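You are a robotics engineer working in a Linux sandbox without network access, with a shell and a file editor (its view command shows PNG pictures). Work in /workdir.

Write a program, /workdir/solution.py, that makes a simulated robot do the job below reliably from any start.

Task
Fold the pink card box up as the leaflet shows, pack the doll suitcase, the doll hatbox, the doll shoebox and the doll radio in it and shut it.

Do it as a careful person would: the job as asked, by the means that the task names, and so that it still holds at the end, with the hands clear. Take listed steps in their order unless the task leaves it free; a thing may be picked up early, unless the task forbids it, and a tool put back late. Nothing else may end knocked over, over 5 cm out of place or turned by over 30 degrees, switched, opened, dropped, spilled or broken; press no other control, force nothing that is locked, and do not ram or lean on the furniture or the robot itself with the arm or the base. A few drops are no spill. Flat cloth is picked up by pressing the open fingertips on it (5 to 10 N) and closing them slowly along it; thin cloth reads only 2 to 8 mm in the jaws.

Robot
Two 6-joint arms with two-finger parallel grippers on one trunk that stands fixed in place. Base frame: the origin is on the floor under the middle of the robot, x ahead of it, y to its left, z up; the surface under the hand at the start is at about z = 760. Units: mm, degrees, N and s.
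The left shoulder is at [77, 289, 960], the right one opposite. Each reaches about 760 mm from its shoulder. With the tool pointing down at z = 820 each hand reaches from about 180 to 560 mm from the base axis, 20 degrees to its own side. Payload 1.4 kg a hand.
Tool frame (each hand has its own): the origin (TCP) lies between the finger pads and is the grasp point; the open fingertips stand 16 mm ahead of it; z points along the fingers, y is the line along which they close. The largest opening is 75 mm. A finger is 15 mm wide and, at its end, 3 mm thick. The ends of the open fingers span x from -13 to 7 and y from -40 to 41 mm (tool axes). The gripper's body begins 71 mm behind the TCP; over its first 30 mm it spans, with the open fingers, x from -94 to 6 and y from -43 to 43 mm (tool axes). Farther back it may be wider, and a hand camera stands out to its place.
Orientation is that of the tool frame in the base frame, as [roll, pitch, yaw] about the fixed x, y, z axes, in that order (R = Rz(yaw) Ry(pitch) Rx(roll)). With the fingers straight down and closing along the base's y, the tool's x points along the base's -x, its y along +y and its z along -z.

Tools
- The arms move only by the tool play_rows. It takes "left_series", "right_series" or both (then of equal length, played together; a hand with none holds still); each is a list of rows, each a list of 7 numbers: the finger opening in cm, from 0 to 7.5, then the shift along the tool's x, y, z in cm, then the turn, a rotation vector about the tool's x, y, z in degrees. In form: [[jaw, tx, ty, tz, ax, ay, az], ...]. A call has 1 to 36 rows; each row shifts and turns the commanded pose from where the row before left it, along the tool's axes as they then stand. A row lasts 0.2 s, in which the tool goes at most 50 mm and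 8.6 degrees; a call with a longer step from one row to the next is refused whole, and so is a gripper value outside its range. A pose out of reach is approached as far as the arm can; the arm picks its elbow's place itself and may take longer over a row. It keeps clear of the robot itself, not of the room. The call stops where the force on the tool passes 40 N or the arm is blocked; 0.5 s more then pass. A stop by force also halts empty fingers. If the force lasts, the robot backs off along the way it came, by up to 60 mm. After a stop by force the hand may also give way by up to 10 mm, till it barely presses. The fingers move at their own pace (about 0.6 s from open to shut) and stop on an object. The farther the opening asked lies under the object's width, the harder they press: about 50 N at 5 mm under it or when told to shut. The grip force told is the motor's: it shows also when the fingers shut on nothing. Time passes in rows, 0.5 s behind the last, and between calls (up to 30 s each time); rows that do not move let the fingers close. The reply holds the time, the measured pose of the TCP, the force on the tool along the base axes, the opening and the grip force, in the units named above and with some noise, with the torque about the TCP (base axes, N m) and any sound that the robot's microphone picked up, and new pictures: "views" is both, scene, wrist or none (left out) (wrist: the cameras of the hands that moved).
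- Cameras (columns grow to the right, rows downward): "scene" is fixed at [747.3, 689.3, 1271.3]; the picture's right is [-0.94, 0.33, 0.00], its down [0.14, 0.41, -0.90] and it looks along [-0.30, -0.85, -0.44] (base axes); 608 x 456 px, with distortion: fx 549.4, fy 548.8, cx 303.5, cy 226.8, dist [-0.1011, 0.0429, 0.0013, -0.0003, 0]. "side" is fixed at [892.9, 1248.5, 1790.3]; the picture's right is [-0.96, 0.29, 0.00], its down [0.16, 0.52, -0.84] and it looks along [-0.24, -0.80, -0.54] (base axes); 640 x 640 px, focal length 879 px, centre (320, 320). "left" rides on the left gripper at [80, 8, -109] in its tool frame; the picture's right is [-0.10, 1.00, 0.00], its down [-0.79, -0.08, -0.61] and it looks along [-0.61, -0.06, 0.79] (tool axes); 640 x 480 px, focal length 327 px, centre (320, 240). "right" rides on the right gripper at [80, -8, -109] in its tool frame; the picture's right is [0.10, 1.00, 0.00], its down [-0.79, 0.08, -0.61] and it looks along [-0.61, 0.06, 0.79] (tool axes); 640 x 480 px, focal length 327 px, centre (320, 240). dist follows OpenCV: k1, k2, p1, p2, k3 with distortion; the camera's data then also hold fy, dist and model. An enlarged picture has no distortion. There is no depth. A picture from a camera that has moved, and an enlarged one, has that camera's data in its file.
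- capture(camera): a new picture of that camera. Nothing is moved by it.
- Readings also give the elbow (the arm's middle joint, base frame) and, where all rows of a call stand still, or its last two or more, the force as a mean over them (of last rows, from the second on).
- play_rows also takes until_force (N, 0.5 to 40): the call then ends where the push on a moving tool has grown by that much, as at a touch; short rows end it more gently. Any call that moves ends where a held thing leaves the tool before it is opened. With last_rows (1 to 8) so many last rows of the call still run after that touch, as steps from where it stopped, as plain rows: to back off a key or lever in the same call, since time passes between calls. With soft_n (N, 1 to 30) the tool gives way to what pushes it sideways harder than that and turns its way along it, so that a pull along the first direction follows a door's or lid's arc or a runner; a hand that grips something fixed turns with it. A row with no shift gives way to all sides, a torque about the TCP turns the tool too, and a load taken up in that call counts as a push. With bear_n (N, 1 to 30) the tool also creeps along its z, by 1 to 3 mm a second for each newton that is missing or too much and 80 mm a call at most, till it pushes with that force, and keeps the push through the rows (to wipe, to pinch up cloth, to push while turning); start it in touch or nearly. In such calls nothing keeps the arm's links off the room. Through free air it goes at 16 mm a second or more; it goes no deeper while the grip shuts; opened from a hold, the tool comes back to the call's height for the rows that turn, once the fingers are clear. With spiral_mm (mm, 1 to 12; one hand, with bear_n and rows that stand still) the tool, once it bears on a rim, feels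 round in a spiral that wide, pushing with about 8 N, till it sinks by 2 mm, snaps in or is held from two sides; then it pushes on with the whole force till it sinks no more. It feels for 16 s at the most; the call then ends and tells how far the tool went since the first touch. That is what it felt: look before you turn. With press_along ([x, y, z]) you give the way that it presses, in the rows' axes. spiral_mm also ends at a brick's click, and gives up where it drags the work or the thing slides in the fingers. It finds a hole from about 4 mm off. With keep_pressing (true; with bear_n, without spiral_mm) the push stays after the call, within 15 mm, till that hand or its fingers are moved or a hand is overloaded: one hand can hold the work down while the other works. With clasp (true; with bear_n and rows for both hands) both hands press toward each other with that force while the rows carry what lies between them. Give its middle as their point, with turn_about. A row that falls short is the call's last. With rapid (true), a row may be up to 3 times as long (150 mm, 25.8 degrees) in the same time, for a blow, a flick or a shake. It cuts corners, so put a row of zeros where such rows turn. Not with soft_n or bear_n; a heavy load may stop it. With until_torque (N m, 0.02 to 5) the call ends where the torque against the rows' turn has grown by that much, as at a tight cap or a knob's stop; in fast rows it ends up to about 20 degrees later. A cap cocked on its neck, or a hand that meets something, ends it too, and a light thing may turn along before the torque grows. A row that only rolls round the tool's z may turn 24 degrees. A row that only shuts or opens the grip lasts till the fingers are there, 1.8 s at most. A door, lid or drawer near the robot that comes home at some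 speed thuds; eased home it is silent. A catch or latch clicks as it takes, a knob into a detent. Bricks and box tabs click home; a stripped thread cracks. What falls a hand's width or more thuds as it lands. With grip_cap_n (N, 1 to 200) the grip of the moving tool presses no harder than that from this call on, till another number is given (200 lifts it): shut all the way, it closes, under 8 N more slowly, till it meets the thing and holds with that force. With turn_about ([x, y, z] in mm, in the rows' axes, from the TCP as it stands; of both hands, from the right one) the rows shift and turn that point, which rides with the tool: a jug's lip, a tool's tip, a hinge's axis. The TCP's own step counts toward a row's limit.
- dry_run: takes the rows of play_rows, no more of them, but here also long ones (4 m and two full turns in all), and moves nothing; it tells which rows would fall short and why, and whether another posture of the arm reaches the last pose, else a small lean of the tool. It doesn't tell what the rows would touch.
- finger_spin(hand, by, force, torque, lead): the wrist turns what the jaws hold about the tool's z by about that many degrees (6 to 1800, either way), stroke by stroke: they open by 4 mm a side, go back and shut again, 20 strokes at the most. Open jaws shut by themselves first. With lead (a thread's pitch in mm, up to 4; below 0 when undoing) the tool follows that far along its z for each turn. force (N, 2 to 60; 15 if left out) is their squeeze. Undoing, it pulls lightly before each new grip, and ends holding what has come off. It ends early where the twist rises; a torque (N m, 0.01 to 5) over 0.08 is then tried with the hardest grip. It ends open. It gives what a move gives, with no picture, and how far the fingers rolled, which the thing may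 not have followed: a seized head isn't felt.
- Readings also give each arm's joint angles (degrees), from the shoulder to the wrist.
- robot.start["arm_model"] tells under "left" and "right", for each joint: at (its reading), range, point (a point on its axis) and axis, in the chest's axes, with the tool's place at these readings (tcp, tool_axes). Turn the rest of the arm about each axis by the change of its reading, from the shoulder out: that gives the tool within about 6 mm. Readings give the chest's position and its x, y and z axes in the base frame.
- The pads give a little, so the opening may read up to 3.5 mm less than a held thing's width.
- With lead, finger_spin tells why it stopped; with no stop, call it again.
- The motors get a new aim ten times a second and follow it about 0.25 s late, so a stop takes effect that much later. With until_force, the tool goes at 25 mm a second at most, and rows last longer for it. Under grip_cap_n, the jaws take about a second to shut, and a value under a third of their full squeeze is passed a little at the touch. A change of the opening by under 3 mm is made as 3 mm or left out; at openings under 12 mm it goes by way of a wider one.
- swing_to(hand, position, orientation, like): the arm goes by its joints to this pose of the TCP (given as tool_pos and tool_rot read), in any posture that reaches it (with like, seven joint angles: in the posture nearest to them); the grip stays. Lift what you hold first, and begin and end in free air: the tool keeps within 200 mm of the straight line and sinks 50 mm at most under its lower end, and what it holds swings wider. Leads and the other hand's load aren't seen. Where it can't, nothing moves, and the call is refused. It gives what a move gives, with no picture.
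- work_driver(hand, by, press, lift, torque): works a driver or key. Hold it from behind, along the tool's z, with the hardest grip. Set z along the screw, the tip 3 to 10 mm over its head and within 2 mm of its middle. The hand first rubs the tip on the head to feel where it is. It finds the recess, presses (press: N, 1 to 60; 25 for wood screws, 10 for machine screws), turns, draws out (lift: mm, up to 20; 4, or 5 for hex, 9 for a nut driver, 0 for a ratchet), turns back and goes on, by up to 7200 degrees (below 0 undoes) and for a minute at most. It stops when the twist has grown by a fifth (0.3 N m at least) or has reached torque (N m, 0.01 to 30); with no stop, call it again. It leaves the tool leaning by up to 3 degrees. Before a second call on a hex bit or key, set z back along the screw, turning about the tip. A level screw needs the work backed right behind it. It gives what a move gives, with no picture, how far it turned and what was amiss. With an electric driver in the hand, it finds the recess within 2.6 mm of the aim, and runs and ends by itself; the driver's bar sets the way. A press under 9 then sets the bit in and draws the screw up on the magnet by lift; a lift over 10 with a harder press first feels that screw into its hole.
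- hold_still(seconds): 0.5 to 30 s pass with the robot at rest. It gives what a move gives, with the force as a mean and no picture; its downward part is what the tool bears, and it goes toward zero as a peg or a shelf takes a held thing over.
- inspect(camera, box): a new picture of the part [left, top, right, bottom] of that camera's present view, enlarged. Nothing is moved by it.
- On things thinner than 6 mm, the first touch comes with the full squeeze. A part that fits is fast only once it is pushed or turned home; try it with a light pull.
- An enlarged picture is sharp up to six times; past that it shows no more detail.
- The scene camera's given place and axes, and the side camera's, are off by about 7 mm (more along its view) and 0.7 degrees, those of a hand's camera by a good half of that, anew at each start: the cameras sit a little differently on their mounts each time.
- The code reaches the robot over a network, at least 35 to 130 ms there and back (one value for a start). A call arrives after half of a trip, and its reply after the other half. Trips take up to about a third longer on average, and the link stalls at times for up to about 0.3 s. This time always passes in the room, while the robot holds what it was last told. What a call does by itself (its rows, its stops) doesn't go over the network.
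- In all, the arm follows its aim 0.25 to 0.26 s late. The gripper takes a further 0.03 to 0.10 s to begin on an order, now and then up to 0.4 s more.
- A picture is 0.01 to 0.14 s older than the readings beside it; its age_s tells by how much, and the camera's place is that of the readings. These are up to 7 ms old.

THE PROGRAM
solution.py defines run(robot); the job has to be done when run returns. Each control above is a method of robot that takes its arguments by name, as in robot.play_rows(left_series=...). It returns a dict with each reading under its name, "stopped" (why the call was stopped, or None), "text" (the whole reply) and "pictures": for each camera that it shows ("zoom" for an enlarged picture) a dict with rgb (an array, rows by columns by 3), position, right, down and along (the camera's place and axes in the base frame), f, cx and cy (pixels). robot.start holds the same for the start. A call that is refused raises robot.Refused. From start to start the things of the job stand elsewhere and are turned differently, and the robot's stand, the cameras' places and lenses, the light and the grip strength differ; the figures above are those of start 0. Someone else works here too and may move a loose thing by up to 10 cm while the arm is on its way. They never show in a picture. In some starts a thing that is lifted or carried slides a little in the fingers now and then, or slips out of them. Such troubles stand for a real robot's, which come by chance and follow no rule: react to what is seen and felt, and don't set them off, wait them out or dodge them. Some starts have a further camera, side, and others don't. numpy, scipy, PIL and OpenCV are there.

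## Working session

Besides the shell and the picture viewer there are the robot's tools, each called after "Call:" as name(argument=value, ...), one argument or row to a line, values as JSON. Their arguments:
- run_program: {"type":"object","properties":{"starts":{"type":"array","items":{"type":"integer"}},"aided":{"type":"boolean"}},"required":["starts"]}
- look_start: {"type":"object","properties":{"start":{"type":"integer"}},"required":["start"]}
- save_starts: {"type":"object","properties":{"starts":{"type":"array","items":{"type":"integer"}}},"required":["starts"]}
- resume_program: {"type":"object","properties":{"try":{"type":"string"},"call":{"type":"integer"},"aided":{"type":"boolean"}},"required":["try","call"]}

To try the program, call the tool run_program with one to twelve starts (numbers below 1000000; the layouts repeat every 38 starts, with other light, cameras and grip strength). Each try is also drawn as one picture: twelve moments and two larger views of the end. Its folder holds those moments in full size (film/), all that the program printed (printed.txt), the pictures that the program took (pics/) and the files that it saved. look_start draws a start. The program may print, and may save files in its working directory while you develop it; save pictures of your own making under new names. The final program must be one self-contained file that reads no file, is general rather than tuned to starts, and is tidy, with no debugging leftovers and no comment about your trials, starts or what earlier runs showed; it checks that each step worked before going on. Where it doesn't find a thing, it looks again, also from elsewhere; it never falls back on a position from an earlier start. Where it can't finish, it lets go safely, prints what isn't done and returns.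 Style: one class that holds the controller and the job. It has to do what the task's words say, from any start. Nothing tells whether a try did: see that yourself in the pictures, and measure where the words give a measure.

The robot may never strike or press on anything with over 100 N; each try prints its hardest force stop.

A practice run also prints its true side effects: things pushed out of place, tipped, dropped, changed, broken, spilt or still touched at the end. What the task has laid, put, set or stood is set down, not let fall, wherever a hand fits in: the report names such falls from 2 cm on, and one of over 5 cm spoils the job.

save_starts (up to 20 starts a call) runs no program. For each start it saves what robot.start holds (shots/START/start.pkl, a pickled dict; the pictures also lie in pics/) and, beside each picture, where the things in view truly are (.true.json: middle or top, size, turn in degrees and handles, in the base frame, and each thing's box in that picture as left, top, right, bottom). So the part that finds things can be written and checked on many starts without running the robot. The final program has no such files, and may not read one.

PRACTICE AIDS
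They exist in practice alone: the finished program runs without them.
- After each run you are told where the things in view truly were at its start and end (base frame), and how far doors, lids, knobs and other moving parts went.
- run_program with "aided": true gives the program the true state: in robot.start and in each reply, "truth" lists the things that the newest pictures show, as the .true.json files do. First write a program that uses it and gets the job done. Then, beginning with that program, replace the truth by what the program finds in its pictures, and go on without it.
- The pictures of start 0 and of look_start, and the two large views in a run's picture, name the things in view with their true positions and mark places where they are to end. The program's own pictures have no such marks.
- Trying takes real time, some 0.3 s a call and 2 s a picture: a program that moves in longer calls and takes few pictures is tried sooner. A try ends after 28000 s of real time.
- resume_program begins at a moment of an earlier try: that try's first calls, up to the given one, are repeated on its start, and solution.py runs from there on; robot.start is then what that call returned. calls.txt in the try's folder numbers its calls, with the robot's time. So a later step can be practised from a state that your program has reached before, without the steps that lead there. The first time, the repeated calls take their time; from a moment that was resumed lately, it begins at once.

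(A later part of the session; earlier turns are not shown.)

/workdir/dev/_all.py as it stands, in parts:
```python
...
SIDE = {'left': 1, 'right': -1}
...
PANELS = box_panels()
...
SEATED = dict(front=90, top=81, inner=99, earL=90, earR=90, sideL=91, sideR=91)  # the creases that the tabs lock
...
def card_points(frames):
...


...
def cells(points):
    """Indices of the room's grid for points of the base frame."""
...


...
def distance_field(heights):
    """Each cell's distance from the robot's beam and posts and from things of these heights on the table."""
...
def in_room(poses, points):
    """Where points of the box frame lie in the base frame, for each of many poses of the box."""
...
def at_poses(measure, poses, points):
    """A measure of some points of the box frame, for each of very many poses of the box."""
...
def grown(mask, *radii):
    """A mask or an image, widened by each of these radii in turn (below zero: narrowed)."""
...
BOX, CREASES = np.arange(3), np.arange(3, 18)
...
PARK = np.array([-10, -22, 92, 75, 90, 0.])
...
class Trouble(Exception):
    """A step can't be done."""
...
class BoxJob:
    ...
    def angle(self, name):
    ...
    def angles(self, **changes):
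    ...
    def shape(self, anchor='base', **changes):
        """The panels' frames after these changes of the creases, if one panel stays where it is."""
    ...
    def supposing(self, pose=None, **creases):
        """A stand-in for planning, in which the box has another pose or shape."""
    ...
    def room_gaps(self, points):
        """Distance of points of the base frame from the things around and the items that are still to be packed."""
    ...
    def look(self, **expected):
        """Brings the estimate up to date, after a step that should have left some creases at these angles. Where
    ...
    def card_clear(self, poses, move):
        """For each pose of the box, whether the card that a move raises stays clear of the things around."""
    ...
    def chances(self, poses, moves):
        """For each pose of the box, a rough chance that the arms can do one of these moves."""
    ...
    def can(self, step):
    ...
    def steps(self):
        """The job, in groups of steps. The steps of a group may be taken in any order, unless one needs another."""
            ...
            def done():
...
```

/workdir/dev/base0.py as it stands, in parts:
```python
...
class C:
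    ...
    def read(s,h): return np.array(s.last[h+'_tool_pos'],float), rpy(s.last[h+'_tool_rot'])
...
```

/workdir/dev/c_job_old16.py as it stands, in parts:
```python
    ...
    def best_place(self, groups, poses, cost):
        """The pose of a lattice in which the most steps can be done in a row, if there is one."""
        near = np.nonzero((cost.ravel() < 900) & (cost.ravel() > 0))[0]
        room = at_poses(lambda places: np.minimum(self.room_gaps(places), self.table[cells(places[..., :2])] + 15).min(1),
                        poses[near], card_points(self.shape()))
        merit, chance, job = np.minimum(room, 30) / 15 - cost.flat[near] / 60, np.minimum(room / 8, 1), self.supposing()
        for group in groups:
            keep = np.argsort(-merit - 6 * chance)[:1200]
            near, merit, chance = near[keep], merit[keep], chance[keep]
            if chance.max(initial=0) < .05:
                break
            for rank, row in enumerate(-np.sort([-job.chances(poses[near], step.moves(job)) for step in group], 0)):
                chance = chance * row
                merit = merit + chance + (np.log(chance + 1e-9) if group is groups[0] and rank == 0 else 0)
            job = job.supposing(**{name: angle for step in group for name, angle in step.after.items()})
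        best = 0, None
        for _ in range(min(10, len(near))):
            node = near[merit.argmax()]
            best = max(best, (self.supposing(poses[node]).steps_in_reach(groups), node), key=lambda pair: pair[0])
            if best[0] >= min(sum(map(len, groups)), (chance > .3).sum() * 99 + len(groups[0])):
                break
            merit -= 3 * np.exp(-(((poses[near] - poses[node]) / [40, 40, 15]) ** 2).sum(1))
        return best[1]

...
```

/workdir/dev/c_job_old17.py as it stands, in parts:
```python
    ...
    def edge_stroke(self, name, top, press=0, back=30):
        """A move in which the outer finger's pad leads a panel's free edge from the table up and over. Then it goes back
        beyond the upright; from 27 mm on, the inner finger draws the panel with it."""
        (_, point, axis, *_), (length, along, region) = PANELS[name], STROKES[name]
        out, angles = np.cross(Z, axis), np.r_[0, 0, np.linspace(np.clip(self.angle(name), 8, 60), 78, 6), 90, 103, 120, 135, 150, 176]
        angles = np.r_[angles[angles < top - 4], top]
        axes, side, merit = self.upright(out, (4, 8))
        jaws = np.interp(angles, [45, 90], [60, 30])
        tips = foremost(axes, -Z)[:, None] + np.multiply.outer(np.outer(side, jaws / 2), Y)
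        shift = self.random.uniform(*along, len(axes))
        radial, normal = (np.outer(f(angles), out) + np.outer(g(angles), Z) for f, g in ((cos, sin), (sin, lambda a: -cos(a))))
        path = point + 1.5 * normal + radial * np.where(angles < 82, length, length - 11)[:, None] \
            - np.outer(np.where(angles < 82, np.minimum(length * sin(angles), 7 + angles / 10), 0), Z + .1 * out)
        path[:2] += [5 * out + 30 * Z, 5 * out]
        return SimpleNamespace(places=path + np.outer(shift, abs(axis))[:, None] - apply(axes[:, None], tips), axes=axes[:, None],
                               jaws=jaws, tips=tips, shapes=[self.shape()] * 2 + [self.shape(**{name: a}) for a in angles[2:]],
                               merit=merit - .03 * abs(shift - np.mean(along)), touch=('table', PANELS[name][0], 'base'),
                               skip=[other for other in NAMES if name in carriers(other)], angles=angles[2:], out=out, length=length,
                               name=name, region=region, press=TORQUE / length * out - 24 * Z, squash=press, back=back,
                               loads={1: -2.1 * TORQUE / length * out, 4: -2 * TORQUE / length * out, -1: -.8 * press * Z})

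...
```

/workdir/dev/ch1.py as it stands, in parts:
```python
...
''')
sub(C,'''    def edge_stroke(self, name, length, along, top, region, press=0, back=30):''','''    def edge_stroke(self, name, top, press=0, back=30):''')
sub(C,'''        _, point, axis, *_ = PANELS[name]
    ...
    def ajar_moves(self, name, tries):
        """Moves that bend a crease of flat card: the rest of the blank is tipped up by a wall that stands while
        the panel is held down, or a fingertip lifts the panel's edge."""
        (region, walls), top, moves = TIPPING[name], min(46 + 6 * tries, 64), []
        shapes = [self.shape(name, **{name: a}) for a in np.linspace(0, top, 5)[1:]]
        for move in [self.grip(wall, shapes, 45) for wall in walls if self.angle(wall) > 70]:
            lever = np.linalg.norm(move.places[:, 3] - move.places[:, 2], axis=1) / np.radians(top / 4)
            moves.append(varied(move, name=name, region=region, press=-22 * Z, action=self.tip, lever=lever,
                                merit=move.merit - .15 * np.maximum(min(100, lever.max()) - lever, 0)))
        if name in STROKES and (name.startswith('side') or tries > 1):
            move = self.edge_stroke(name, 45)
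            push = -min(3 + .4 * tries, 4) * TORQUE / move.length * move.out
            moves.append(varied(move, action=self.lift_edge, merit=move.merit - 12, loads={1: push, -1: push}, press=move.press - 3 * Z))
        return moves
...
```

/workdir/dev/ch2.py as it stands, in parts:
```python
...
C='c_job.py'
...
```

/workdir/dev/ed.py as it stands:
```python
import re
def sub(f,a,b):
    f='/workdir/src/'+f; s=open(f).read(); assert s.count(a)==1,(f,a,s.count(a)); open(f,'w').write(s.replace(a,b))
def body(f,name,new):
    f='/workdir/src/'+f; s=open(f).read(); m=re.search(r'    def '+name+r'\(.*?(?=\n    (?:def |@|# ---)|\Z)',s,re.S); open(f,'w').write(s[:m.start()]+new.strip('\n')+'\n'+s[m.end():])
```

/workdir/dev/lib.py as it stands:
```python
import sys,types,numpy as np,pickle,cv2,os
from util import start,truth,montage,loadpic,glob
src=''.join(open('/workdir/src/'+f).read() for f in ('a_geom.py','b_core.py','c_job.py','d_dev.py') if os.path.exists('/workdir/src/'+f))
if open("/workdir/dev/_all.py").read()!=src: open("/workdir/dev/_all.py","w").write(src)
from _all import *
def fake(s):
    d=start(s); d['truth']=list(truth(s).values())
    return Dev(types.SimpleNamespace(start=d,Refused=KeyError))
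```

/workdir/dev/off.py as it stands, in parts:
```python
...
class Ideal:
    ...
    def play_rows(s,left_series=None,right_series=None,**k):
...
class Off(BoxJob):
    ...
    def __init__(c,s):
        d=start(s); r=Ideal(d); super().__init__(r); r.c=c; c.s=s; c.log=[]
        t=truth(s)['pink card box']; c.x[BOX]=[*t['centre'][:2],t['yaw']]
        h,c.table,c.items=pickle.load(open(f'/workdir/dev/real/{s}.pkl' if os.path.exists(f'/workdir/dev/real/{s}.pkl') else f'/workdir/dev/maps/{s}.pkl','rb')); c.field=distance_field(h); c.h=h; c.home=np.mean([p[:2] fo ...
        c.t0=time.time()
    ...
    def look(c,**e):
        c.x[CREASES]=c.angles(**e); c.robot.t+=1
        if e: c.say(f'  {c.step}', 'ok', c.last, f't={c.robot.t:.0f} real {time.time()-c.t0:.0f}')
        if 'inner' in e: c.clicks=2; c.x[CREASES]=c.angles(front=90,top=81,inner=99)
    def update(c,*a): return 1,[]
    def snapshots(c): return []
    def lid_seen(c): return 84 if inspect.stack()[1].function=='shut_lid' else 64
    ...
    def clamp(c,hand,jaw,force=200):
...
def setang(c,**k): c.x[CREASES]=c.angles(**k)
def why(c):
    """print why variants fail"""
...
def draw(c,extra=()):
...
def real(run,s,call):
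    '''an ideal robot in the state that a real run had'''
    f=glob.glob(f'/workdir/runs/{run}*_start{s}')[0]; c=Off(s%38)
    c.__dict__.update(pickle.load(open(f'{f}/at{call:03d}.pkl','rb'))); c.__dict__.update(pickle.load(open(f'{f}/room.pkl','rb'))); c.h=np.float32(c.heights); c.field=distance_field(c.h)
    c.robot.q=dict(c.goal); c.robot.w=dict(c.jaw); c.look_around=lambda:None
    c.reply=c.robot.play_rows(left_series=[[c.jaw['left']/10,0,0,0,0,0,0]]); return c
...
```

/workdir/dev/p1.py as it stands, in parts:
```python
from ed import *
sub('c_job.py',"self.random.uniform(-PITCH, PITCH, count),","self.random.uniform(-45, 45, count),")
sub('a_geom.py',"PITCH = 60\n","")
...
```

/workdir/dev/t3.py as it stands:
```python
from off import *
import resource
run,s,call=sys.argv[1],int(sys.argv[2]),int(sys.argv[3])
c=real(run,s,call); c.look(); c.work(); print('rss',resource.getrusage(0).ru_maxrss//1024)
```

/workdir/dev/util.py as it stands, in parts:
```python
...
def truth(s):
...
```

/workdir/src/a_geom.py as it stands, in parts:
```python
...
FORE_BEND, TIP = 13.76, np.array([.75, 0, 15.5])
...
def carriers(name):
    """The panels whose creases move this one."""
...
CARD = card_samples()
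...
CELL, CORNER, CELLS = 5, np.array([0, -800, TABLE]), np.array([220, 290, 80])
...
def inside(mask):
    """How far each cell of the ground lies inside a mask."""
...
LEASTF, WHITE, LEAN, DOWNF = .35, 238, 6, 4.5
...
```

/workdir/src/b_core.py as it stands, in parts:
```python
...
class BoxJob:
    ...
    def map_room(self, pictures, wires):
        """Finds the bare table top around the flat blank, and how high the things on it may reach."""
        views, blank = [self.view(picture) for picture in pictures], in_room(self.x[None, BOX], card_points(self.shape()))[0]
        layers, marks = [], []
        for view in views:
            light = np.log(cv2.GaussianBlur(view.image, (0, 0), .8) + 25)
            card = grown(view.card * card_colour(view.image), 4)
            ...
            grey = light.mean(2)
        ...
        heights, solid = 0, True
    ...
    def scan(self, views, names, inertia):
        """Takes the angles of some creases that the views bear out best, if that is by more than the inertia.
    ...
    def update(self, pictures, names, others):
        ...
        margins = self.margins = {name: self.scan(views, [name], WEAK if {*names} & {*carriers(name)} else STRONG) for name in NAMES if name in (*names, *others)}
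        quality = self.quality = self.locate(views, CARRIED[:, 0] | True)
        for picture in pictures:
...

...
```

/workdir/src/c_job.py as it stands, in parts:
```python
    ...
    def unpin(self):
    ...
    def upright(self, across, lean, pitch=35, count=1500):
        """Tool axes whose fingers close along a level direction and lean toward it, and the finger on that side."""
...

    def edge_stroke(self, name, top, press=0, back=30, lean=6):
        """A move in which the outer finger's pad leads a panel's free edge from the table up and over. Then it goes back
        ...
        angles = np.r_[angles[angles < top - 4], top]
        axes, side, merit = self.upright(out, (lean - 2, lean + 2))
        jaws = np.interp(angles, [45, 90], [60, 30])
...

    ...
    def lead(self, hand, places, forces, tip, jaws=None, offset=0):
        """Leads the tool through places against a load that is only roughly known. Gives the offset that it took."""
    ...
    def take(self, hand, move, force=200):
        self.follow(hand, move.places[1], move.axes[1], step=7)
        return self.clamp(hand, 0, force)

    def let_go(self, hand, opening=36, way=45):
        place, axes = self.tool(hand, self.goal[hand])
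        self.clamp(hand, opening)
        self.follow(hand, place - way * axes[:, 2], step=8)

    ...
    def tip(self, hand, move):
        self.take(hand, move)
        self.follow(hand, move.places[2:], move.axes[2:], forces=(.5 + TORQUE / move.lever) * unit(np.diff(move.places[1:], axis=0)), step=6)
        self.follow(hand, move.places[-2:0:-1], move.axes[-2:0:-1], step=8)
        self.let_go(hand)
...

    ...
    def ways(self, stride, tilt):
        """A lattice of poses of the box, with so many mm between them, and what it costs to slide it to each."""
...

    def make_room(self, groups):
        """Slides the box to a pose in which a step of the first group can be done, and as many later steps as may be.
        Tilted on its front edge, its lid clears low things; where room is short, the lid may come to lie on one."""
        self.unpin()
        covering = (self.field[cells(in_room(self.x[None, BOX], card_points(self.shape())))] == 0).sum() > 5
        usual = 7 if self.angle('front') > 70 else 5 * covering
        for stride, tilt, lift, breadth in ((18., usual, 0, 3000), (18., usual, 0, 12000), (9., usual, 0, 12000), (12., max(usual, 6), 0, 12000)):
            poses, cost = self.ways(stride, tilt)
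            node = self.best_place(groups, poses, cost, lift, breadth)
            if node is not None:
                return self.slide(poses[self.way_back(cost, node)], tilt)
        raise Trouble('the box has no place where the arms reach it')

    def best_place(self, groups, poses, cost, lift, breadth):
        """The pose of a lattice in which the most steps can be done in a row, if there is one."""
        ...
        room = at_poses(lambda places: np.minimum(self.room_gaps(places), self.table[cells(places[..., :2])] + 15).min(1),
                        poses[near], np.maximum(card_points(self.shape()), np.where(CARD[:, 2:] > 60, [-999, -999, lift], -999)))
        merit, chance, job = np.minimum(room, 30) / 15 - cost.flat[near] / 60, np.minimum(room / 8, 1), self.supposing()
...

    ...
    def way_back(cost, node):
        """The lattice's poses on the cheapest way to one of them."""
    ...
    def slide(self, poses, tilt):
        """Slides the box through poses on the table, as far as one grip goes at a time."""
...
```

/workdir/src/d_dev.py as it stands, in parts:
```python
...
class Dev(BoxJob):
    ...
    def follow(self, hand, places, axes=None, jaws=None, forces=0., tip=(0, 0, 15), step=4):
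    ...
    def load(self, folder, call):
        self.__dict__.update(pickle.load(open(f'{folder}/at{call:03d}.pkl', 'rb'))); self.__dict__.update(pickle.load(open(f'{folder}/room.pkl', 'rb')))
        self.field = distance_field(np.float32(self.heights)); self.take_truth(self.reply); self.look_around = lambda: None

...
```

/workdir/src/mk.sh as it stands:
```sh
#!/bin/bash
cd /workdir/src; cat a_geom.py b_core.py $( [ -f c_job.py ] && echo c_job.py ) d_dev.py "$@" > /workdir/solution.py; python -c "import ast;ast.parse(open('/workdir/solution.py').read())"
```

View /workdir/m1.png

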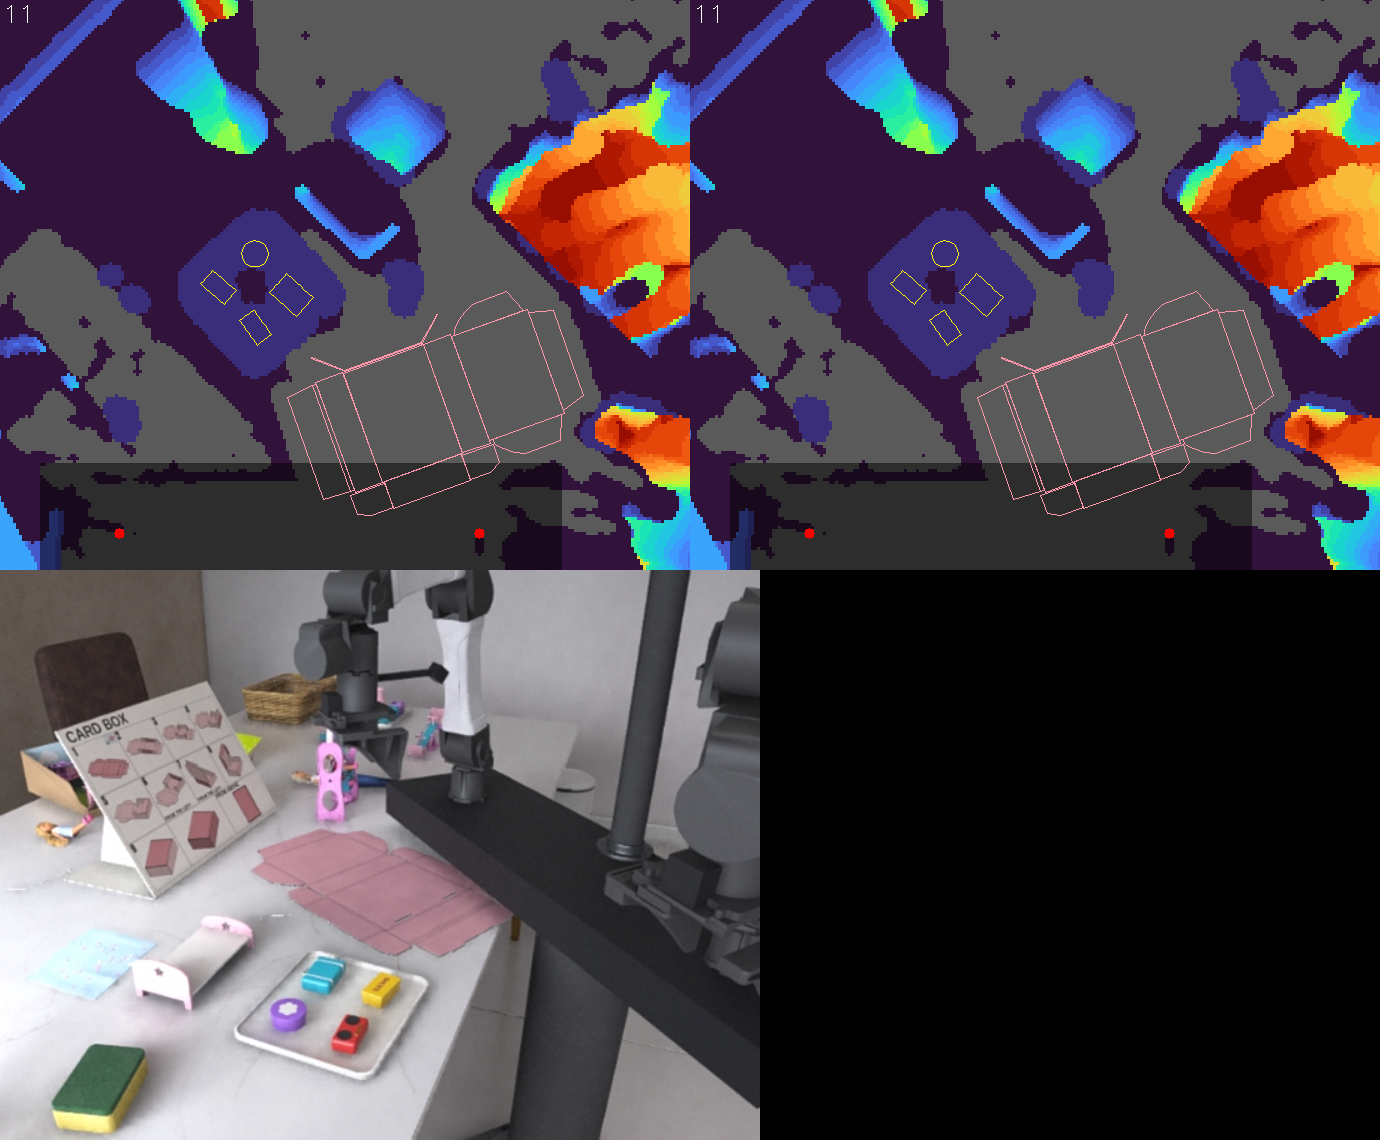

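```bash
cd /workdir/dev; cat > t6.py <<'E'
from off import *
def test(tag,run='081',s=87,call=242,**k):
    c=real(run,s,call); setang(c,**k); groups=c.steps()
    g=np.stack(np.meshgrid(np.arange(150,620,10.),np.arange(-520,100,10.),np.arange(0,360,5),indexing='ij'),-1).reshape(-1,3)
    pts=card_points(c.shape())
    for ev in (23,5,1):
        g=g[at_poses(lambda p:c.room_gaps(p).min(1),g,pts[::ev])>0]
    feet=in_room(g,np.c_[PANELS['base'][3]*.8,np.zeros(4)]); g=g[c.table[cells(feet[...,:2])].min(1)>0]
    ch=c.chances(g,groups[0][3].moves(c)); room=at_poses(lambda p:c.room_gaps(p).min(1),g,pts)
    setang(c,sideR=10); ch2=c.chances(g,groups[0][1].moves(c))
    k=np.nonzero(ch*ch2>.01)[0]; print(tag,len(g),(ch>.1).sum(),(ch2>.1).sum(),len(k))
    k=k[np.argsort(-(ch*ch2*np.minimum(room,12))[k])]
    for i in k[:4]: print('  ',g[i],round(ch[i],2),round(ch2[i],2),room[i].round(),flush=True)
    cv2.imwrite(f'/tmp/d{tag}.png',draw(c,list(g[k[:1]]))[...,::-1])
if sys.argv[1]=='0':
    test('none'); test('ears',earL=90,rearL=90); test('wing',wingL=95)
else:
    test('wingflap',wingL=95,flap=55); test('all',wingL=95,flap=55,earL=90,rearL=90); test('both',wingL=95,wingR=95,flap=55,earL=90,rearL=90)
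E
python t6.py 0 > /tmp/a.txt 2>&1 & python t6.py 10 > /tmp/b.txt 2>&1; wait; cat /tmp/a.txt /tmp/b.txt; python - <<'E'
from util import *
for s in (11,21):
    print(s,[(k,v['centre'],v.get('yaw'),v.get('size')) for k,v in truth(s).items() if 'pink card box ' not in k and v['centre'][0]<700 and -650<v['centre'][1]<200 and not k.startswith('doll s') and 'hatbox' not in k and 'radio' not in k])
E
```

```text
none 471 3 0 0
ears 737 11 72 21
   [ 310. -280.   40.] 0.1 0.45 5.0
   [ 300. -290.   15.] 0.11 0.35 5.0
   [ 300. -270.   25.] 0.16 0.37 2.0
   [ 300. -280.   25.] 0.16 0.37 2.0
wing 619 3 0 0
wingflap 718 17 0 0
all 976 21 0 0
both 900 24 1 1
   [ 290. -300.  350.] 0.1 0.35 2.0
11 [('pink card box', [263.0, -173.0, 761.0], -161.0, [193.0, 143.0, 3.0]), ('twist tie', [474.0, -173.0, 764.0], -135.0, [48.0, 38.0, 8.0])]
21 [('pink card box', [315.0, -245.0, 761.0], -159.0, [193.0, 143.0, 3.0])]
```

```bash
cd /workdir/dev; grep "slide from" ../runs/081_start87/log.txt ../runs/080_start49/log.txt | cut -c1-150; cat > t6.py <<'E'
from off import *
def test(tag,er,run='081',s=87,call=242,**k):
    c=real(run,s,call); setang(c,**k); groups=c.steps()
    c.h=np.where(c.h<=12.5,c.h*(grown(c.h>0,-er)>0),c.h) if er else c.h; c.field=distance_field(c.h)
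    g=np.stack(np.meshgrid(np.arange(220,450,6.),np.arange(-350,-50,6.),np.arange(140,230,3),indexing='ij'),-1).reshape(-1,3)
    pts=card_points(c.shape())
    for ev in (23,5,1):
        g=g[at_poses(lambda p:c.room_gaps(p).min(1),g,pts[::ev])>0]
    ch=c.chances(g,groups[0][3].moves(c)); room=at_poses(lambda p:c.room_gaps(p).min(1),g,pts)
    setang(c,sideR=10); ch2=c.chances(g,groups[0][1].moves(c))
    k=np.nonzero(ch*ch2>.01)[0]; print(tag,len(g),(ch>.1).sum(),(ch2>.1).sum(),len(k))
    k=k[np.argsort(-(ch*ch2*np.minimum(room,12))[k])]
    for i in k[:4]: print('  ',g[i],round(ch[i],2),round(ch2[i],2),room[i].round(),flush=True)
    cv2.imwrite(f'/tmp/d{tag}.png',draw(c,list(g[k[:1]]))[...,::-1])
if sys.argv[1]=='0':
    test('e2',2); test('e4',4); test('e9',9)
else:
    test('e2e',2,earL=90,rearL=90); test('e4e',4,earL=90,rearL=90); test('e3ew',3,earL=90,rearL=90,wingL=95)
E
python t6.py 0 > /tmp/a.txt 2>&1 & python t6.py 10 > /tmp/b.txt 2>&1; wait; cat /tmp/a.txt /tmp/b.txt
```

```text
../runs/081_start87/log.txt:   slide from [ 261.5 -171.6  199.8] to [ 333.4 -161.5  226.4] tilt 6 in 8
../runs/081_start87/log.txt:   slide from [ 326.  -166.3  226. ] to [ 338.  -154.3  226. ] tilt 6 in 1
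../runs/081_start87/log.txt:   slide from [ 331.4 -159.8  225.6] to [ 339.9 -135.6  575.6] tilt 5 in 1
../runs/081_start87/log.txt:   slide from [ 334.9 -134.8  575.3] to [ 344.4 -159.   585.3] tilt 5 in 1
../runs/081_start87/log.txt:   slide from [ 336.7 -164.2  584.6] to [ 345.4 -140.2  934.6] tilt 5 in 1
e2 2626 83 5 5
   [ 328. -176.  197.] 0.45 0.47 5.0
   [ 328. -182.  197.] 0.44 0.45 5.0
   [ 322. -176.  197.] 0.37 0.34 7.0
   [ 322. -182.  197.] 0.36 0.32 7.0
e4 3789 230 33 32
   [ 328. -164.  206.] 0.53 0.7 5.0
   [ 328. -176.  203.] 0.52 0.67 5.0
   [ 334. -170.  200.] 0.52 0.66 5.0
   [ 334. -170.  197.] 0.52 0.63 5.0
e9 8270 1752 924 875
   [ 340. -128.  218.] 0.7 0.76 12.0
   [ 340. -134.  218.] 0.69 0.74 15.0
   [ 334. -134.  215.] 0.67 0.76 14.0
   [ 352. -122.  209.] 0.72 0.77 11.0
e2e 3436 128 12 12
   [ 328. -176.  203.] 0.47 0.65 5.0
   [ 328. -170.  200.] 0.47 0.6 5.0
   [ 328. -176.  197.] 0.45 0.46 5.0
   [ 328. -182.  197.] 0.45 0.44 5.0
e4e 4502 323 52 51
   [ 334. -164.  197.] 0.52 0.62 7.0
   [ 328. -164.  197.] 0.46 0.48 10.0
   [ 328. -170.  197.] 0.46 0.48 10.0
   [ 328. -152.  200.] 0.48 0.61 7.0
e3ew 4570 197 22 22
   [ 328. -170.  200.] 0.47 0.62 7.0
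   [ 334. -170.  200.] 0.53 0.67 5.0
   [ 328. -176.  203.] 0.47 0.66 5.0
   [ 328. -176.  197.] 0.46 0.48 7.0
```

```bash
cd /workdir/dev; sed -n 449,460p ../src/a_geom.py; grep -n "LEASTF\|WHITE\|LEAN\b\|DOWNF\|BLUR\|FLOOR\|GAIN\|BASE\b\|VETO\|STRONG\|WEAK\|HSL\|FSL" ../src/[abc]_*.py | cut -c1-190; python - <<'E'
from ed import *
body('c_job.py','make_room','''    def make_room(self, groups):
        """Slides the box to a pose in which a step of the first group can be done, and as many later steps as may be.
        Tilted on its front edge, its lid clears low things. Where room is short, the margins around these are trimmed."""
        self.unpin()
        tilt = 7 * (self.angle('front') > 70)
        for stride, trim, breadth in ((18., 0, 3000), (18., 0, 12000), (9., 0, 12000), (7., 2, 12000), (7., 3, 12000), (12., 4, 12000)):
            self.field = distance_field(self.heights * ((self.heights > 12) | (inside(self.heights > 0) > CELL * trim)))
            poses, cost = self.ways(stride, tilt)
            node = self.best_place(groups, poses, cost, breadth)
            if node is not None:
                return self.slide(poses[self.way_back(cost, node)], tilt)
        raise Trouble('the box has no place where the arms reach it')
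''')
sub('c_job.py',"def best_place(self, groups, poses, cost, lift, breadth):","def best_place(self, groups, poses, cost, breadth):")
sub('c_job.py',"""                        poses[near], np.maximum(card_points(self.shape()), np.where(CARD[:, 2:] > 60, [-999, -999, lift], -999)))""","""                        poses[near], card_points(self.shape()))""")
sub('c_job.py',"""            self.take(hand, move)
            self.follow(hand, move.places[2:], move.axes[2:], step=8)
            self.shift_box""","""            self.follow(hand, move.places[1], move.axes[1], step=7)
            lag = self.lead(hand, move.places[1:2], [0 * Z], TIP)
            self.clamp(hand, 0)
            self.follow(hand, move.places[2:-1] + lag, move.axes[2:-1], step=8)
            lag = self.lead(hand, move.places[-2:-1], [0 * Z], TIP, offset=lag)
            self.follow(hand, move.places[-1] + lag * [1, 1, .5], move.axes[-1])
            self.shift_box""")
E
sed -i 's/c.field=distance_field(h); c.h=h;/c.field=distance_field(h); c.h=c.heights=h;/; s/c.h=np.float32(c.heights)/c.h=c.heights=np.float32(c.heights)/' off.py; sed -i 's/self.field = distance_field(np.float32(self.heights));/self.heights = np.float32(self.heights); self.field = distance_field(self.heights);/' ../src/d_dev.py
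(python t3.py 081 87 242 > /tmp/a.txt 2>&1 &  python t3.py 081 58 522 > /tmp/b.txt 2>&1; wait); cut -c1-160 /tmp/a.txt /tmp/b.txt
```

```text
    return cv2.getStructuringElement(cv2.MORPH_ELLIPSE, (2 * radius + 1, 2 * radius + 1))


def grown(mask, *radii):
    """A mask or an image, widened by each of these radii in turn (below zero: narrowed)."""
    mask = np.float32(mask)
    for radius in radii:
        mask = (cv2.dilate if radius > 0 else cv2.erode)(mask, disc(abs(radius)))
    return mask


def lookup(view, image, points):
../src/a_geom.py:542:    pink = cv2.GaussianBlur(np.clip((image[..., 0] - image[..., 1]) / (image[..., 0] + 8), 0, .5), (0, 0), BLUR)
../src/a_geom.py:546:    return np.array([cv2.GaussianBlur(grown(np.clip(GAIN * (fall - FLOOR), 0, 1), slack), (0, 0), .6 * slack) for fall in falls])
../src/a_geom.py:549:LEASTF, WHITE, LEAN, DOWNF = .35, 238, 6, 4.5
../src/a_geom.py:550:BLUR, FLOOR, GAIN, BASE, VETO, STRONG, WEAK, HSL, FSL = .8, .2, 3, .4, .5, 7, 2, 3, 1.6
../src/a_geom.py:567:        total += (seen * (edge_strength(view.edges, at, across) - BASE)).sum(1) - VETO * lookup(view, view.bare, faces @ boxes + origins[:, None]).sum(1)
../src/b_core.py:383:        if marks is None or score < (.52 if guesses else LEASTF) * len(marks['sought']):
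../src/b_core.py:747:        slack = round(np.clip((HSL if picture['name'] in SIDE else FSL) * picture['f'] / distance, 1, 12))
../src/b_core.py:749:        glare = (picture['rgb'][..., 0] > WHITE) & ~card
../src/b_core.py:809:            self.scan(views, names, WEAK)
../src/b_core.py:810:        margins = self.margins = {name: self.scan(views, [name], WEAK if {*names} & {*carriers(name)} else STRONG) for name in NAMES if name in (*names, *others)}
../src/c_job.py:217:        self.follow(hand, self.stay(hand), forces=-force * out - DOWNF * Z, tip=tip)
../src/c_job.py:308:            move = self.edge_stroke(name, 45, lean=LEAN)
  slide from [ 261.5 -171.6  199.8] to [ 326.8 -178.   557.6] tilt 0 in 9 real 25
  slide from [ 326.8 -178.   557.6] to [ 319.8 -178.   557.6] tilt 0 in 1 real 64
  slide from [ 319.8 -178.   557.6] to [ 305.  -173.6  565.3] tilt 0 in 2 real 87
  sideR ajar ok left t=105 real 88
  TROUBLE ['sideR'] the box has no place where the arms reach it
  TROUBLE ['sideR'] the box has no place where the arms reach it
  TROUBLE ['sideR'] the box has no place where the arms reach it
too many troubles
not done: sideR, rearL, rearR, earL, earR, front ajar, front wall, wingL ajar, wingR ajar, flap ajar, wingL, wingR, flap, back wall, suitcase, hatbox, shoebox, 
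rss 225
  slide from [ 393.9 -182.2  544.3] to [ 501.5 -328.5  734.3] tilt 7 in 17 real 25
  wingL ajar ok right t=75 real 27
  wingL ok right t=118 real 29
  flap ajar ok right t=160 real 30
  flap ok left t=192 real 32
  slide from [ 501.5 -328.5  734.3] to [ 593.  -198.1  804.3] tilt 7 in 7 real 43
  wingR ajar ok right t=246 real 45
  wingR ok left t=279 real 48
  TROUBLE ['back wall'] the box has no place where the arms reach it
  TROUBLE ['back wall'] the box has no place where the arms reach it
  TROUBLE ['back wall'] the box has no place where the arms reach it
too many troubles
not done: back wall, suitcase, hatbox, shoebox, radio, lid
rss 366
```

```bash
cd /workdir/dev; cat > t1.py <<'E'
from off import *
import _all
c=real('081',58,522); c.look(); c.x[BOX]=[593.,-198.1,804.3]; setang(c,wingL=90,wingR=90,flap=55); c.robot.q={h:PARK for h in SIDE}; c.goal=dict(c.robot.q); c.reply=c.robot.play_rows(left_series=[[7.5,0,0,0,0,0,0]])
groups=c.steps()
left=[[st for st in g if not st.done()] for g in groups]; left=[g for g in left if g]
poses,cost=c.ways(18.,7); ok=cost.ravel()<900; P=poses[ok]; C=cost.ravel()[ok]
ch=c.chances(P,left[0][0].moves(c)); room=at_poses(lambda p:np.minimum(c.room_gaps(p),c.table[cells(p[...,:2])]+15).min(1),P,card_points(c.shape()))
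print(len(P),(ch>.1).sum(),((ch>.1)&(room>0)).sum())
k=np.argsort(-ch*np.minimum(room/8,1))[:60:6]
for i in k: print(P[i],ch[i].round(2),room[i].round(),C[i].round(),c.supposing(P[i]).can(left[0][0]))
old=BoxJob.steps_in_reach
def sir(j,g): r=old(j,g); print('   cand',j.x[BOX],r); return r
BoxJob.steps_in_reach=sir
print(c.best_place(left,poses,cost,12000))
cv2.imwrite('/workdir/m1.png',draw(c,list(P[k[:3]]))[...,::-1])
E
python t1.py
```

```text
9845 321 117
[ 379.2 -103.2  934.3] 0.45 15.0 119.0 False
[ 358.8 -112.5  924.3] 0.38 10.0 189.0 False
[ 375.6 -106.5  914.3] 0.32 15.0 117.0 False
[ 412.8 -130.5  924.3] 0.28 15.0 19.0 False
[ 343.2 -121.2  934.3] 0.4 5.0 192.0 False
[ 375.6 -142.5  914.3] 0.23 10.0 103.0 False
[ 393.6 -106.5  914.3] 0.2 15.0 102.0 False
[466.8 -94.5 924.3] 0.19 20.0 20.0 False
[ 466.8 -112.5  924.3] 0.16 36.0 20.0 False
[ 430.8 -130.5  924.3] 0.14 22.0 19.0 False
   cand [ 448.8 -112.5  924.3] 0
   cand [ 465.3 -103.7  904.3] 0
   cand [ 411.1 -121.9  894.3] 0
   cand [ 465.1 -211.9  894.3] 0
   cand [ 393.6 -160.5  914.3] 0
   cand [ 519.3 -157.7  904.3] 0
   cand [394.8 -94.5 924.3] 0
   cand [501.6 -70.5 914.3] 0
   cand [393.3 -67.7 904.3] 0
   cand [ 518.7 -179.2  884.3] 0
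None
```

```bash
cd /workdir/dev; cat > t1.py <<'E'
from off import *
c=real('081',58,522); c.look(); setang(c,wingL=90,wingR=90,flap=55); c.robot.q={h:PARK for h in SIDE}; c.goal=dict(c.robot.q); c.reply=c.robot.play_rows(left_series=[[7.5,0,0,0,0,0,0]])
step=c.steps()[4][0]; why(c)
for p in ([379.2,-103.2,214.3],[466.8,-112.5,204.3]):
    c.x[BOX]=p; print(p,[c.card_clear(c.x[None,BOX],m) for m in step.moves(c)]); print(c.can(step))
cv2.imwrite('/workdir/m1.png',draw(c,[np.array([379.2,-103.2,214.3])])[...,::-1])
E
python t1.py 2>&1 | cut -c1-200; grep -h "STEP back" -A1 ../runs/08[01]_start*/log.txt | grep chose | cut -c1-150 | head -20
```

```text
[379.2, -103.2, 214.3] [array([ True]), array([ True])]
  opt left 0 reach 0 / 2500 best []
     room per key [ 20. -11.  49.  58.  63.  70.  75.  76.]
  opt right 24 reach 514 / 2500 best [-0.6]
  opt left 0 reach 0 / 2500 best []
     room per key [35.  3. 54. 61. 66. 73. 79. 82.]
  opt right 5 reach 764 / 2500 best [-3.9]
     key 4 {'flap': (40.9, 0.38)}
     key 5 {'flap': (39.3, 0.3)}
     key 6 {'flap': (34.3, 0.22)}
     key 7 {'lid': (10.5, 0.37), 'flap': (33.3, 0.22)}
  opt left 0 reach 702 / 2500 best []
     key 0 {'inner': (36.7, 0.3)}
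     key 1 {'top': (36.6, 0.42), 'inner': (34.6, 0.18), 'flap': (74.0, 0.4)}
     key 2 {'top': (36.6, 0.42), 'inner': (34.6, 0.18)}
     key 3 {'top': (36.6, 0.42), 'inner': (34.6, 0.18)}
     key 4 {'top': (36.6, 0.42), 'inner': (34.6, 0.18)}
     key 5 {'top': (36.6, 0.42), 'inner': (34.6, 0.18)}
     key 6 {'top': (36.6, 0.42), 'inner': (34.6, 0.18)}
     key 7 {'top': (36.6, 0.42), 'inner': (34.6, 0.18)}
     key 8 {'top': (36.6, 0.42), 'inner': (34.6, 0.18)}
  opt left 0 reach 665 / 2500 best []
     key 0 {'inner': (29.4, 0.35)}
     key 1 {'inner': (29.4, 0.13), 'lid': (106.1, 0.45), 'flap': (70.9, 0.4)}
     key 2 {'inner': (29.4, 0.13)}
     key 3 {'inner': (29.4, 0.13)}
     key 4 {'inner': (29.4, 0.13)}
     key 5 {'inner': (29.4, 0.13)}
     key 6 {'inner': (29.4, 0.13)}
     key 7 {'inner': (29.4, 0.13)}
     key 8 {'inner': (29.4, 0.13)}
False
[466.8, -112.5, 204.3] [array([ True]), array([ True])]
  opt left 0 reach 0 / 2500 best []
     room per key [-41. -48. -43.  -1.  24.  45.  56.  58.]
  opt right 0 reach 0 / 2500 best []
     room per key [ -2.   2.   7.  -2. -11. -16. -19. -21.]
  opt left 0 reach 0 / 2500 best []
     room per key [ -6. -38.  25.  52.  58.  65.  72.  76.]
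  opt right 24 reach 829 / 2500 best [-0.7]
  opt left 0 reach 407 / 2500 best []
     key 0 {'inner': (28.4, 0.12)}
     key 1 {'front': (30.5, 0.32), 'top': (28.4, 0.27), 'inner': (14.3, 0.03)}
     key 2 {'front': (30.5, 0.32), 'top': (28.4, 0.27), 'inner': (14.3, 0.03)}
     key 3 {'front': (30.5, 0.32), 'top': (28.4, 0.27), 'inner': (14.3, 0.03)}
     key 4 {'front': (30.5, 0.32), 'top': (28.4, 0.27), 'inner': (14.3, 0.03)}
     key 5 {'front': (30.5, 0.32), 'top': (28.4, 0.27), 'inner': (14.3, 0.03)}
     key 6 {'front': (30.5, 0.32), 'top': (28.4, 0.27), 'inner': (14.3, 0.03)}
     key 7 {'front': (30.5, 0.32), 'top': (28.4, 0.27), 'inner': (14.3, 0.03)}
     key 8 {'front': (30.5, 0.32), 'top': (28.4, 0.27), 'inner': (14.3, 0.03)}
False
   chose right q [  3.6  40.1  96.1  38.5  88.4 -93.4] lean 5 at [-89.9 184.3  26.3] hold (array([ 37.5, -14.7,  19.1]), 42) 2s
   chose right q [ 34.6  46.4  82.5  60.8 132.4 -70.6] lean 44 at [-90.8  76.6 111.3] hold (array([16.7, -4.5, 19.1]), 42) 1s
   chose right q [ 25.3  40.5  99.1  65.  134.4 -52.3] lean 50 at [-90.9  65.2 112.2] hold (array([ 8.9,  4.2, 18.5]), 47) 0s
   chose right q [-12.3  25.2 120.2  26.7  79.3 -93.4] lean 10 at [-89.4 183.2  25.8] hold (array([ 41.3, -16.7,  19.3]), 39) 3s
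   chose right q [ 21.5  37.7  99.6  32.8  91.  -82.2] lean 5 at [-89.6 185.6  26.3] hold (array([ 6.3, -3.6, 18.6]), 45) 3s
   chose right q [ 11.4  43.7  90.8  35.5  94.7 -98.5] lean 9 at [-88.8 186.2  26.2] hold (array([ 45.2, -15.9,  18.8]), 42) 1s
   chose right q [ -3.9  25.  120.9  33.1  65.8 -99.1] lean 27 at [-90.4 181.5  26.2] hold (array([-32.6,  10.3,  18.2]), 49) 0s
   chose right q [  0.8  34.7 106.1  35.4  88.5 -90. ] lean 5 at [-89.8 184.4  26.3] hold (array([ 54.4, -25.6,  19.4]), 37) 1s
   chose right q [-15.8  28.2 115.8  30.1  73.3 -96.3] lean 19 at [-88.2 189.7  26.1] hold (array([43.9, 43.1, 17.9]), 50) 1s
   chose right q [  7.   46.6  84.   42.5  74.4 -86.7] lean 20 at [-88.1 181.2  26.6] hold (array([46. , 25. , 18.4]), 46) 1s
   chose right q [-10.7  23.4 124.8  23.2  71.9 -94.2] lean 22 at [-87.  191.3  25.4] hold (array([14.5,  0.4, 18.6]), 46) 1s
   chose right q [  21.3   61.9   55.8   61.2   90.1 -105.9] lean 3 at [-90.8 183.1  26.1] hold (array([ 30.7, -16. ,  19.4]), 37) 3s
   chose right q [ 11.3  42.8  91.8  40.1  88.7 -96.1] lean 7 at [-89.  189.2  26. ] hold (array([ 25.2, -11.4,  19.4]), 36) 1s
   chose right q [ 13.7  32.5 111.   30.4  98.  -70.2] lean 8 at [-89.3 182.7  25.9] hold (array([ 8.8, -7.4, 19.2]), 40) 4s
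   chose right q [ 19.6  49.6  80.5  46.3  96.5 -99.8] lean 8 at [-90.6 184.3  26.2] hold (array([23.8, -3. , 18.8]), 44) 1s
   chose right q [ -5.6  31.6 110.3  32.3  68.6 -90.3] lean 23 at [-89.1 183.7  26.2] hold (array([-31. ,  10.7,  18.2]), 49) 2s
   chose right q [  5.   47.7  81.5  43.1  84.6 -95.1] lean 7 at [-89.4 182.6  26.1] hold (array([17.4, 29.4, 17.5]), 47) 3s
   chose right q [ 12.8  42.7  96.2  33.  102.8 -92.7] lean 16 at [-89.6 185.1  26.2] hold (array([-5.5, -6.8, 18.8]), 45) 4s
   chose right q [-13.3  31.  111.6  27.5  93.3 -84.3] lean 7 at [-89.3 176.6  26.3] hold (array([59.1,  7.1, 19.3]), 39) 1s
   chose right q [ 16.3  42.6  92.7  38.9  92.6 -94.7] lean 6 at [-89.7 186.5  26.1] hold (array([-3. ,  8.8, 18.4]), 45) 2s
```

View /workdir/m1.png

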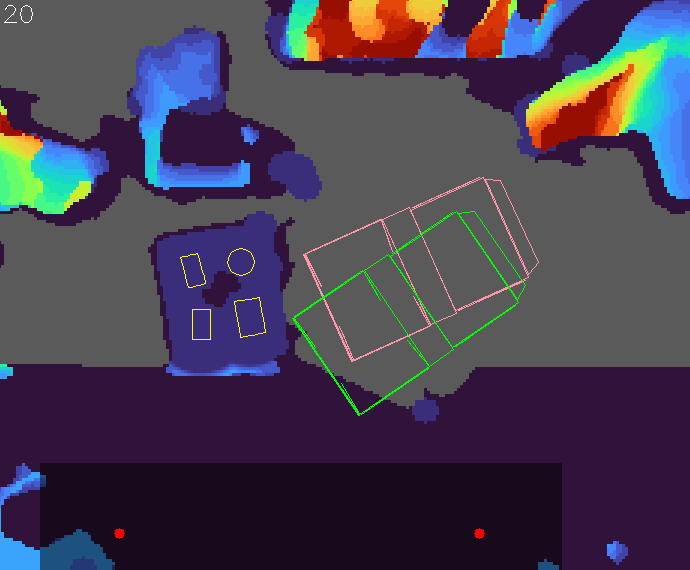

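```bash
cd /workdir/dev; python - <<'E'
s=open('off.py').read()
s=s.replace("        if 'inner' in e: c.clicks=2; c.x[CREASES]=c.angles(front=90,top=81,inner=99)\n","        if 'inner' in e: c.clicks=2\n        if c.clicks>1: c.x[CREASES]=c.angles(**SEATED)\n")
open('off.py','w').write(s)
E
cat > t1.py <<'E'
from off import *
c=real('081',87,242); setang(c,sideR=10); c.field=distance_field(c.heights * ((c.heights > 12) | (inside(c.heights > 0) > CELL * 3)))
step=c.steps()[0][1]; why(c)
for p in ([328,-176,197],[334,-164,203],[338,-140,214]):
    c.x[BOX]=p; print(p,c.room_gaps(in_room(c.x[None,BOX],card_points(c.shape()))).min(),[c.card_clear(c.x[None,BOX],m) for m in step.moves(c)]); print(c.can(step))
E
(python t1.py > /tmp/a.txt 2>&1 &  python t3.py 081 58 522 > /tmp/b.txt 2>&1; wait); cut -c1-160 /tmp/a.txt | awk '!/key ([3-9]|1[0-9]) /' | head -60; cut -c1-160 /tmp/b.txt | tail -12
```

```text
[328, -176, 197] 7.0 [array([ True])]
  opt left 0 reach 232 / 1500 best []
     key 0 {'room': (-4.2, 0.0)}
     key 1 {'room': (-20.7, 0.0)}
     key 2 {'room': (-20.7, 0.0)}
  opt right 0 reach 1322 / 1500 best []
     key 0 {'room': (-4.2, 0.0)}
     key 1 {'room': (-4.2, 0.0)}
     key 2 {'room': (2.8, 0.02)}
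False
[334, -164, 203] 0.0 [array([ True])]
  opt left 0 reach 223 / 1500 best []
     key 0 {'room': (-4.2, 0.0)}
     key 1 {'room': (-20.7, 0.0)}
     key 2 {'room': (-18.7, 0.0)}
  opt right 24 reach 1395 / 1500 best [2.5]
  opt left 107 reach 614 / 2500 best [3.9]
True
[338, -140, 214] 0.0 [array([ True])]
  opt left 0 reach 207 / 1500 best []
     key 0 {'room': (-4.2, 0.0)}
     key 1 {'room': (-22.0, 0.0)}
     key 2 {'room': (-22.0, 0.0)}
  opt right 24 reach 1425 / 1500 best [4.7]
  opt left 130 reach 659 / 2500 best [4.4]
True
  slide from [ 502.3 -322.   744.3] to [ 434.5 -144.2  904.3] tilt 7 in 16 real 29
  back wall ok right t=330 real 31
  carried suitcase right t=370 real 31
  carried hatbox right t=408 real 32
  carried shoebox right t=438 real 33
  slide from [ 434.5 -144.2  904.3] to [ 398.7 -112.9  974.3] tilt 7 in 7 real 37
  carried radio left t=495 real 37
  slide from [ 398.7 -112.9  974.3] to [ 452.5 -108.2 1264.3] tilt 7 in 7 real 42
  lid ok right t=589 real 44
  lid ok right t=598 real 44
the box is folded, packed and shut
rss 247
```

```bash
cd /workdir/dev; python - <<'E'
from ed import *
sub('c_job.py',"(7., 2, 12000), (7., 3, 12000), (12., 4, 12000)):","(8., 4, 12000), (10., 6, 12000)):")
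for f,a,b in (('a_geom.py','(0, 0), BLUR)','(0, 0), .8)'),('a_geom.py','GAIN * (fall - FLOOR)','3 * (fall - .2)'),
 ('a_geom.py','''LEASTF, WHITE, LEAN, DOWNF = .35, 238, 6, 4.5
BLUR, FLOOR, GAIN, BASE, VETO, STRONG, WEAK, HSL, FSL = .8, .2, 3, .4, .5, 7, 2, 3, 1.6


''',''),('a_geom.py','- BASE)).sum(1) - VETO *','- .4)).sum(1) - .5 *'),('b_core.py','LEASTF','.35'),('b_core.py',"(HSL if picture['name'] in SIDE else FSL)","(3 if picture['name'] in SIDE else 1.6)"),
 ('b_core.py','> WHITE','> 238'),('b_core.py','self.scan(views, names, WEAK)','self.scan(views, names, 2)'),('b_core.py','margins = self.margins = {name: self.scan(views, [name], WEAK if {*names} & {*carriers(name)} else STRONG)','margins = {name: self.scan(views, [name], 2 if {*names} & {*carriers(name)} else 7)'),
 ('b_core.py','quality = self.quality =','quality ='),('c_job.py','DOWNF','4.5'),('c_job.py','self.edge_stroke(name, 45, lean=LEAN)','self.edge_stroke(name, 45)'),
 ('c_job.py','press=0, back=30, lean=6):','press=0, back=30):'),('c_job.py','self.upright(out, (lean - 2, lean + 2))','self.upright(out, (4, 8))')):
    sub(f,a,b)
E
(python t3.py 081 87 242 > /tmp/a.txt 2>&1 &  python t3.py 081 59 175 > /tmp/b.txt 2>&1; wait); cut -c1-160 /tmp/a.txt /tmp/b.txt
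```

```text
  slide from [ 261.5 -171.6  199.8] to [ 330.1 -170.5  555.3] tilt 0 in 8 real 21
  slide from [ 330.1 -170.5  555.3] to [ 325.5 -171.6  559.8] tilt 0 in 1 real 47
  sideR ajar ok left t=91 real 48
  slide from [ 325.5 -171.6  559.8] to [ 333.5 -171.6  559.8] tilt 0 in 1 real 63
  sideR ok right t=153 real 64
  rearL ok right t=192 real 66
  rearR ok right t=222 real 68
  earL ok left t=259 real 70
  slide from [ 333.5 -171.6  559.8] to [ 325.7 -187.   909.8] tilt 0 in 1 real 78
  earR ok left t=320 real 80
  front ajar ok right t=349 real 81
  front wall ok left t=393 real 82
  wingR ajar ok left t=428 real 82
  slide from [ 325.7 -187.   909.8] to [ 447.8 -349.7 1129.8] tilt 7 in 22 real 92
  wingR ok left t=530 real 94
  flap ajar ok right t=575 real 96
  flap ok left t=614 real 97
  slide from [ 447.8 -349.7 1129.8] to [ 321.2 -291.1 1439.8] tilt 7 in 6 real 110
  wingL ajar ok right t=685 real 112
  slide from [ 321.2 -291.1 1439.8] to [ 447.9 -350.  1489.8] tilt 7 in 6 real 117
  wingL ok right t=751 real 118
  slide from [ 447.9 -350.  1489.8] to [ 316.3 -182.8 1629.8] tilt 7 in 24 real 126
  back wall ok right t=851 real 129
  carried suitcase right t=894 real 130
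  carried hatbox right t=924 real 131
  carried shoebox right t=952 real 131
  carried radio right t=988 real 132
  slide from [ 316.3 -182.8 1629.8] to [ 294.3 -127.7 1979.8] tilt 7 in 3 real 134
  lid ok right t=1081 real 137
  lid ok right t=1093 real 137
the box is folded, packed and shut
rss 239
  sideL ajar ok left t=30 real 2
  sideL ok left t=55 real 2
  sideR ajar ok left t=87 real 4
  slide from [ 316.8 -238.4  201.2] to [ 334.8 -202.4  201.2] tilt 0 in 2 real 11
  sideR ok right t=160 real 12
  rearL ok right t=194 real 13
  rearR ok right t=227 real 15
  earL ok left t=259 real 16
  slide from [ 334.8 -202.4  201.2] to [ 344.9 -217.5  551.2] tilt 0 in 1 real 24
  earR ok left t=309 real 26
  front ajar ok right t=341 real 29
  front wall ok left t=383 real 30
  wingL ajar ok left t=435 real 31
  wingR ajar ok left t=471 real 32
  slide from [ 344.9 -217.5  551.2] to [ 439.5 -373.9  761.2] tilt 7 in 21 real 43
  wingL ok right t=567 real 46
  wingR ok left t=601 real 47
  flap ajar ok right t=647 real 49
  flap ok left t=680 real 51
  slide from [ 439.5 -373.9  761.2] to [ 333.9 -194.4  901.2] tilt 7 in 22 real 60
  back wall ok right t=777 real 63
  carried suitcase right t=819 real 63
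  carried hatbox right t=847 real 64
  carried shoebox right t=875 real 65
  carried radio right t=906 real 66
  slide from [ 333.9 -194.4  901.2] to [ 315.9 -158.4  901.2] tilt 7 in 2 real 69
  lid ok right t=992 real 73
  lid ok right t=1001 real 73
the box is folded, packed and shut
rss 227
```

```bash
cd /workdir/src && cat e19.py && ./mk.sh e19.py && mkdir -p ../dev/old18 && cp a_geom.py b_core.py c_job.py ../dev/old18/; df -h /workdir | tail -1; du -sh ../runs
```

```text
def run(robot):
    Dev(robot).go()
/dev/vda        252G   16G   66G  19% /
14G	../runs
```

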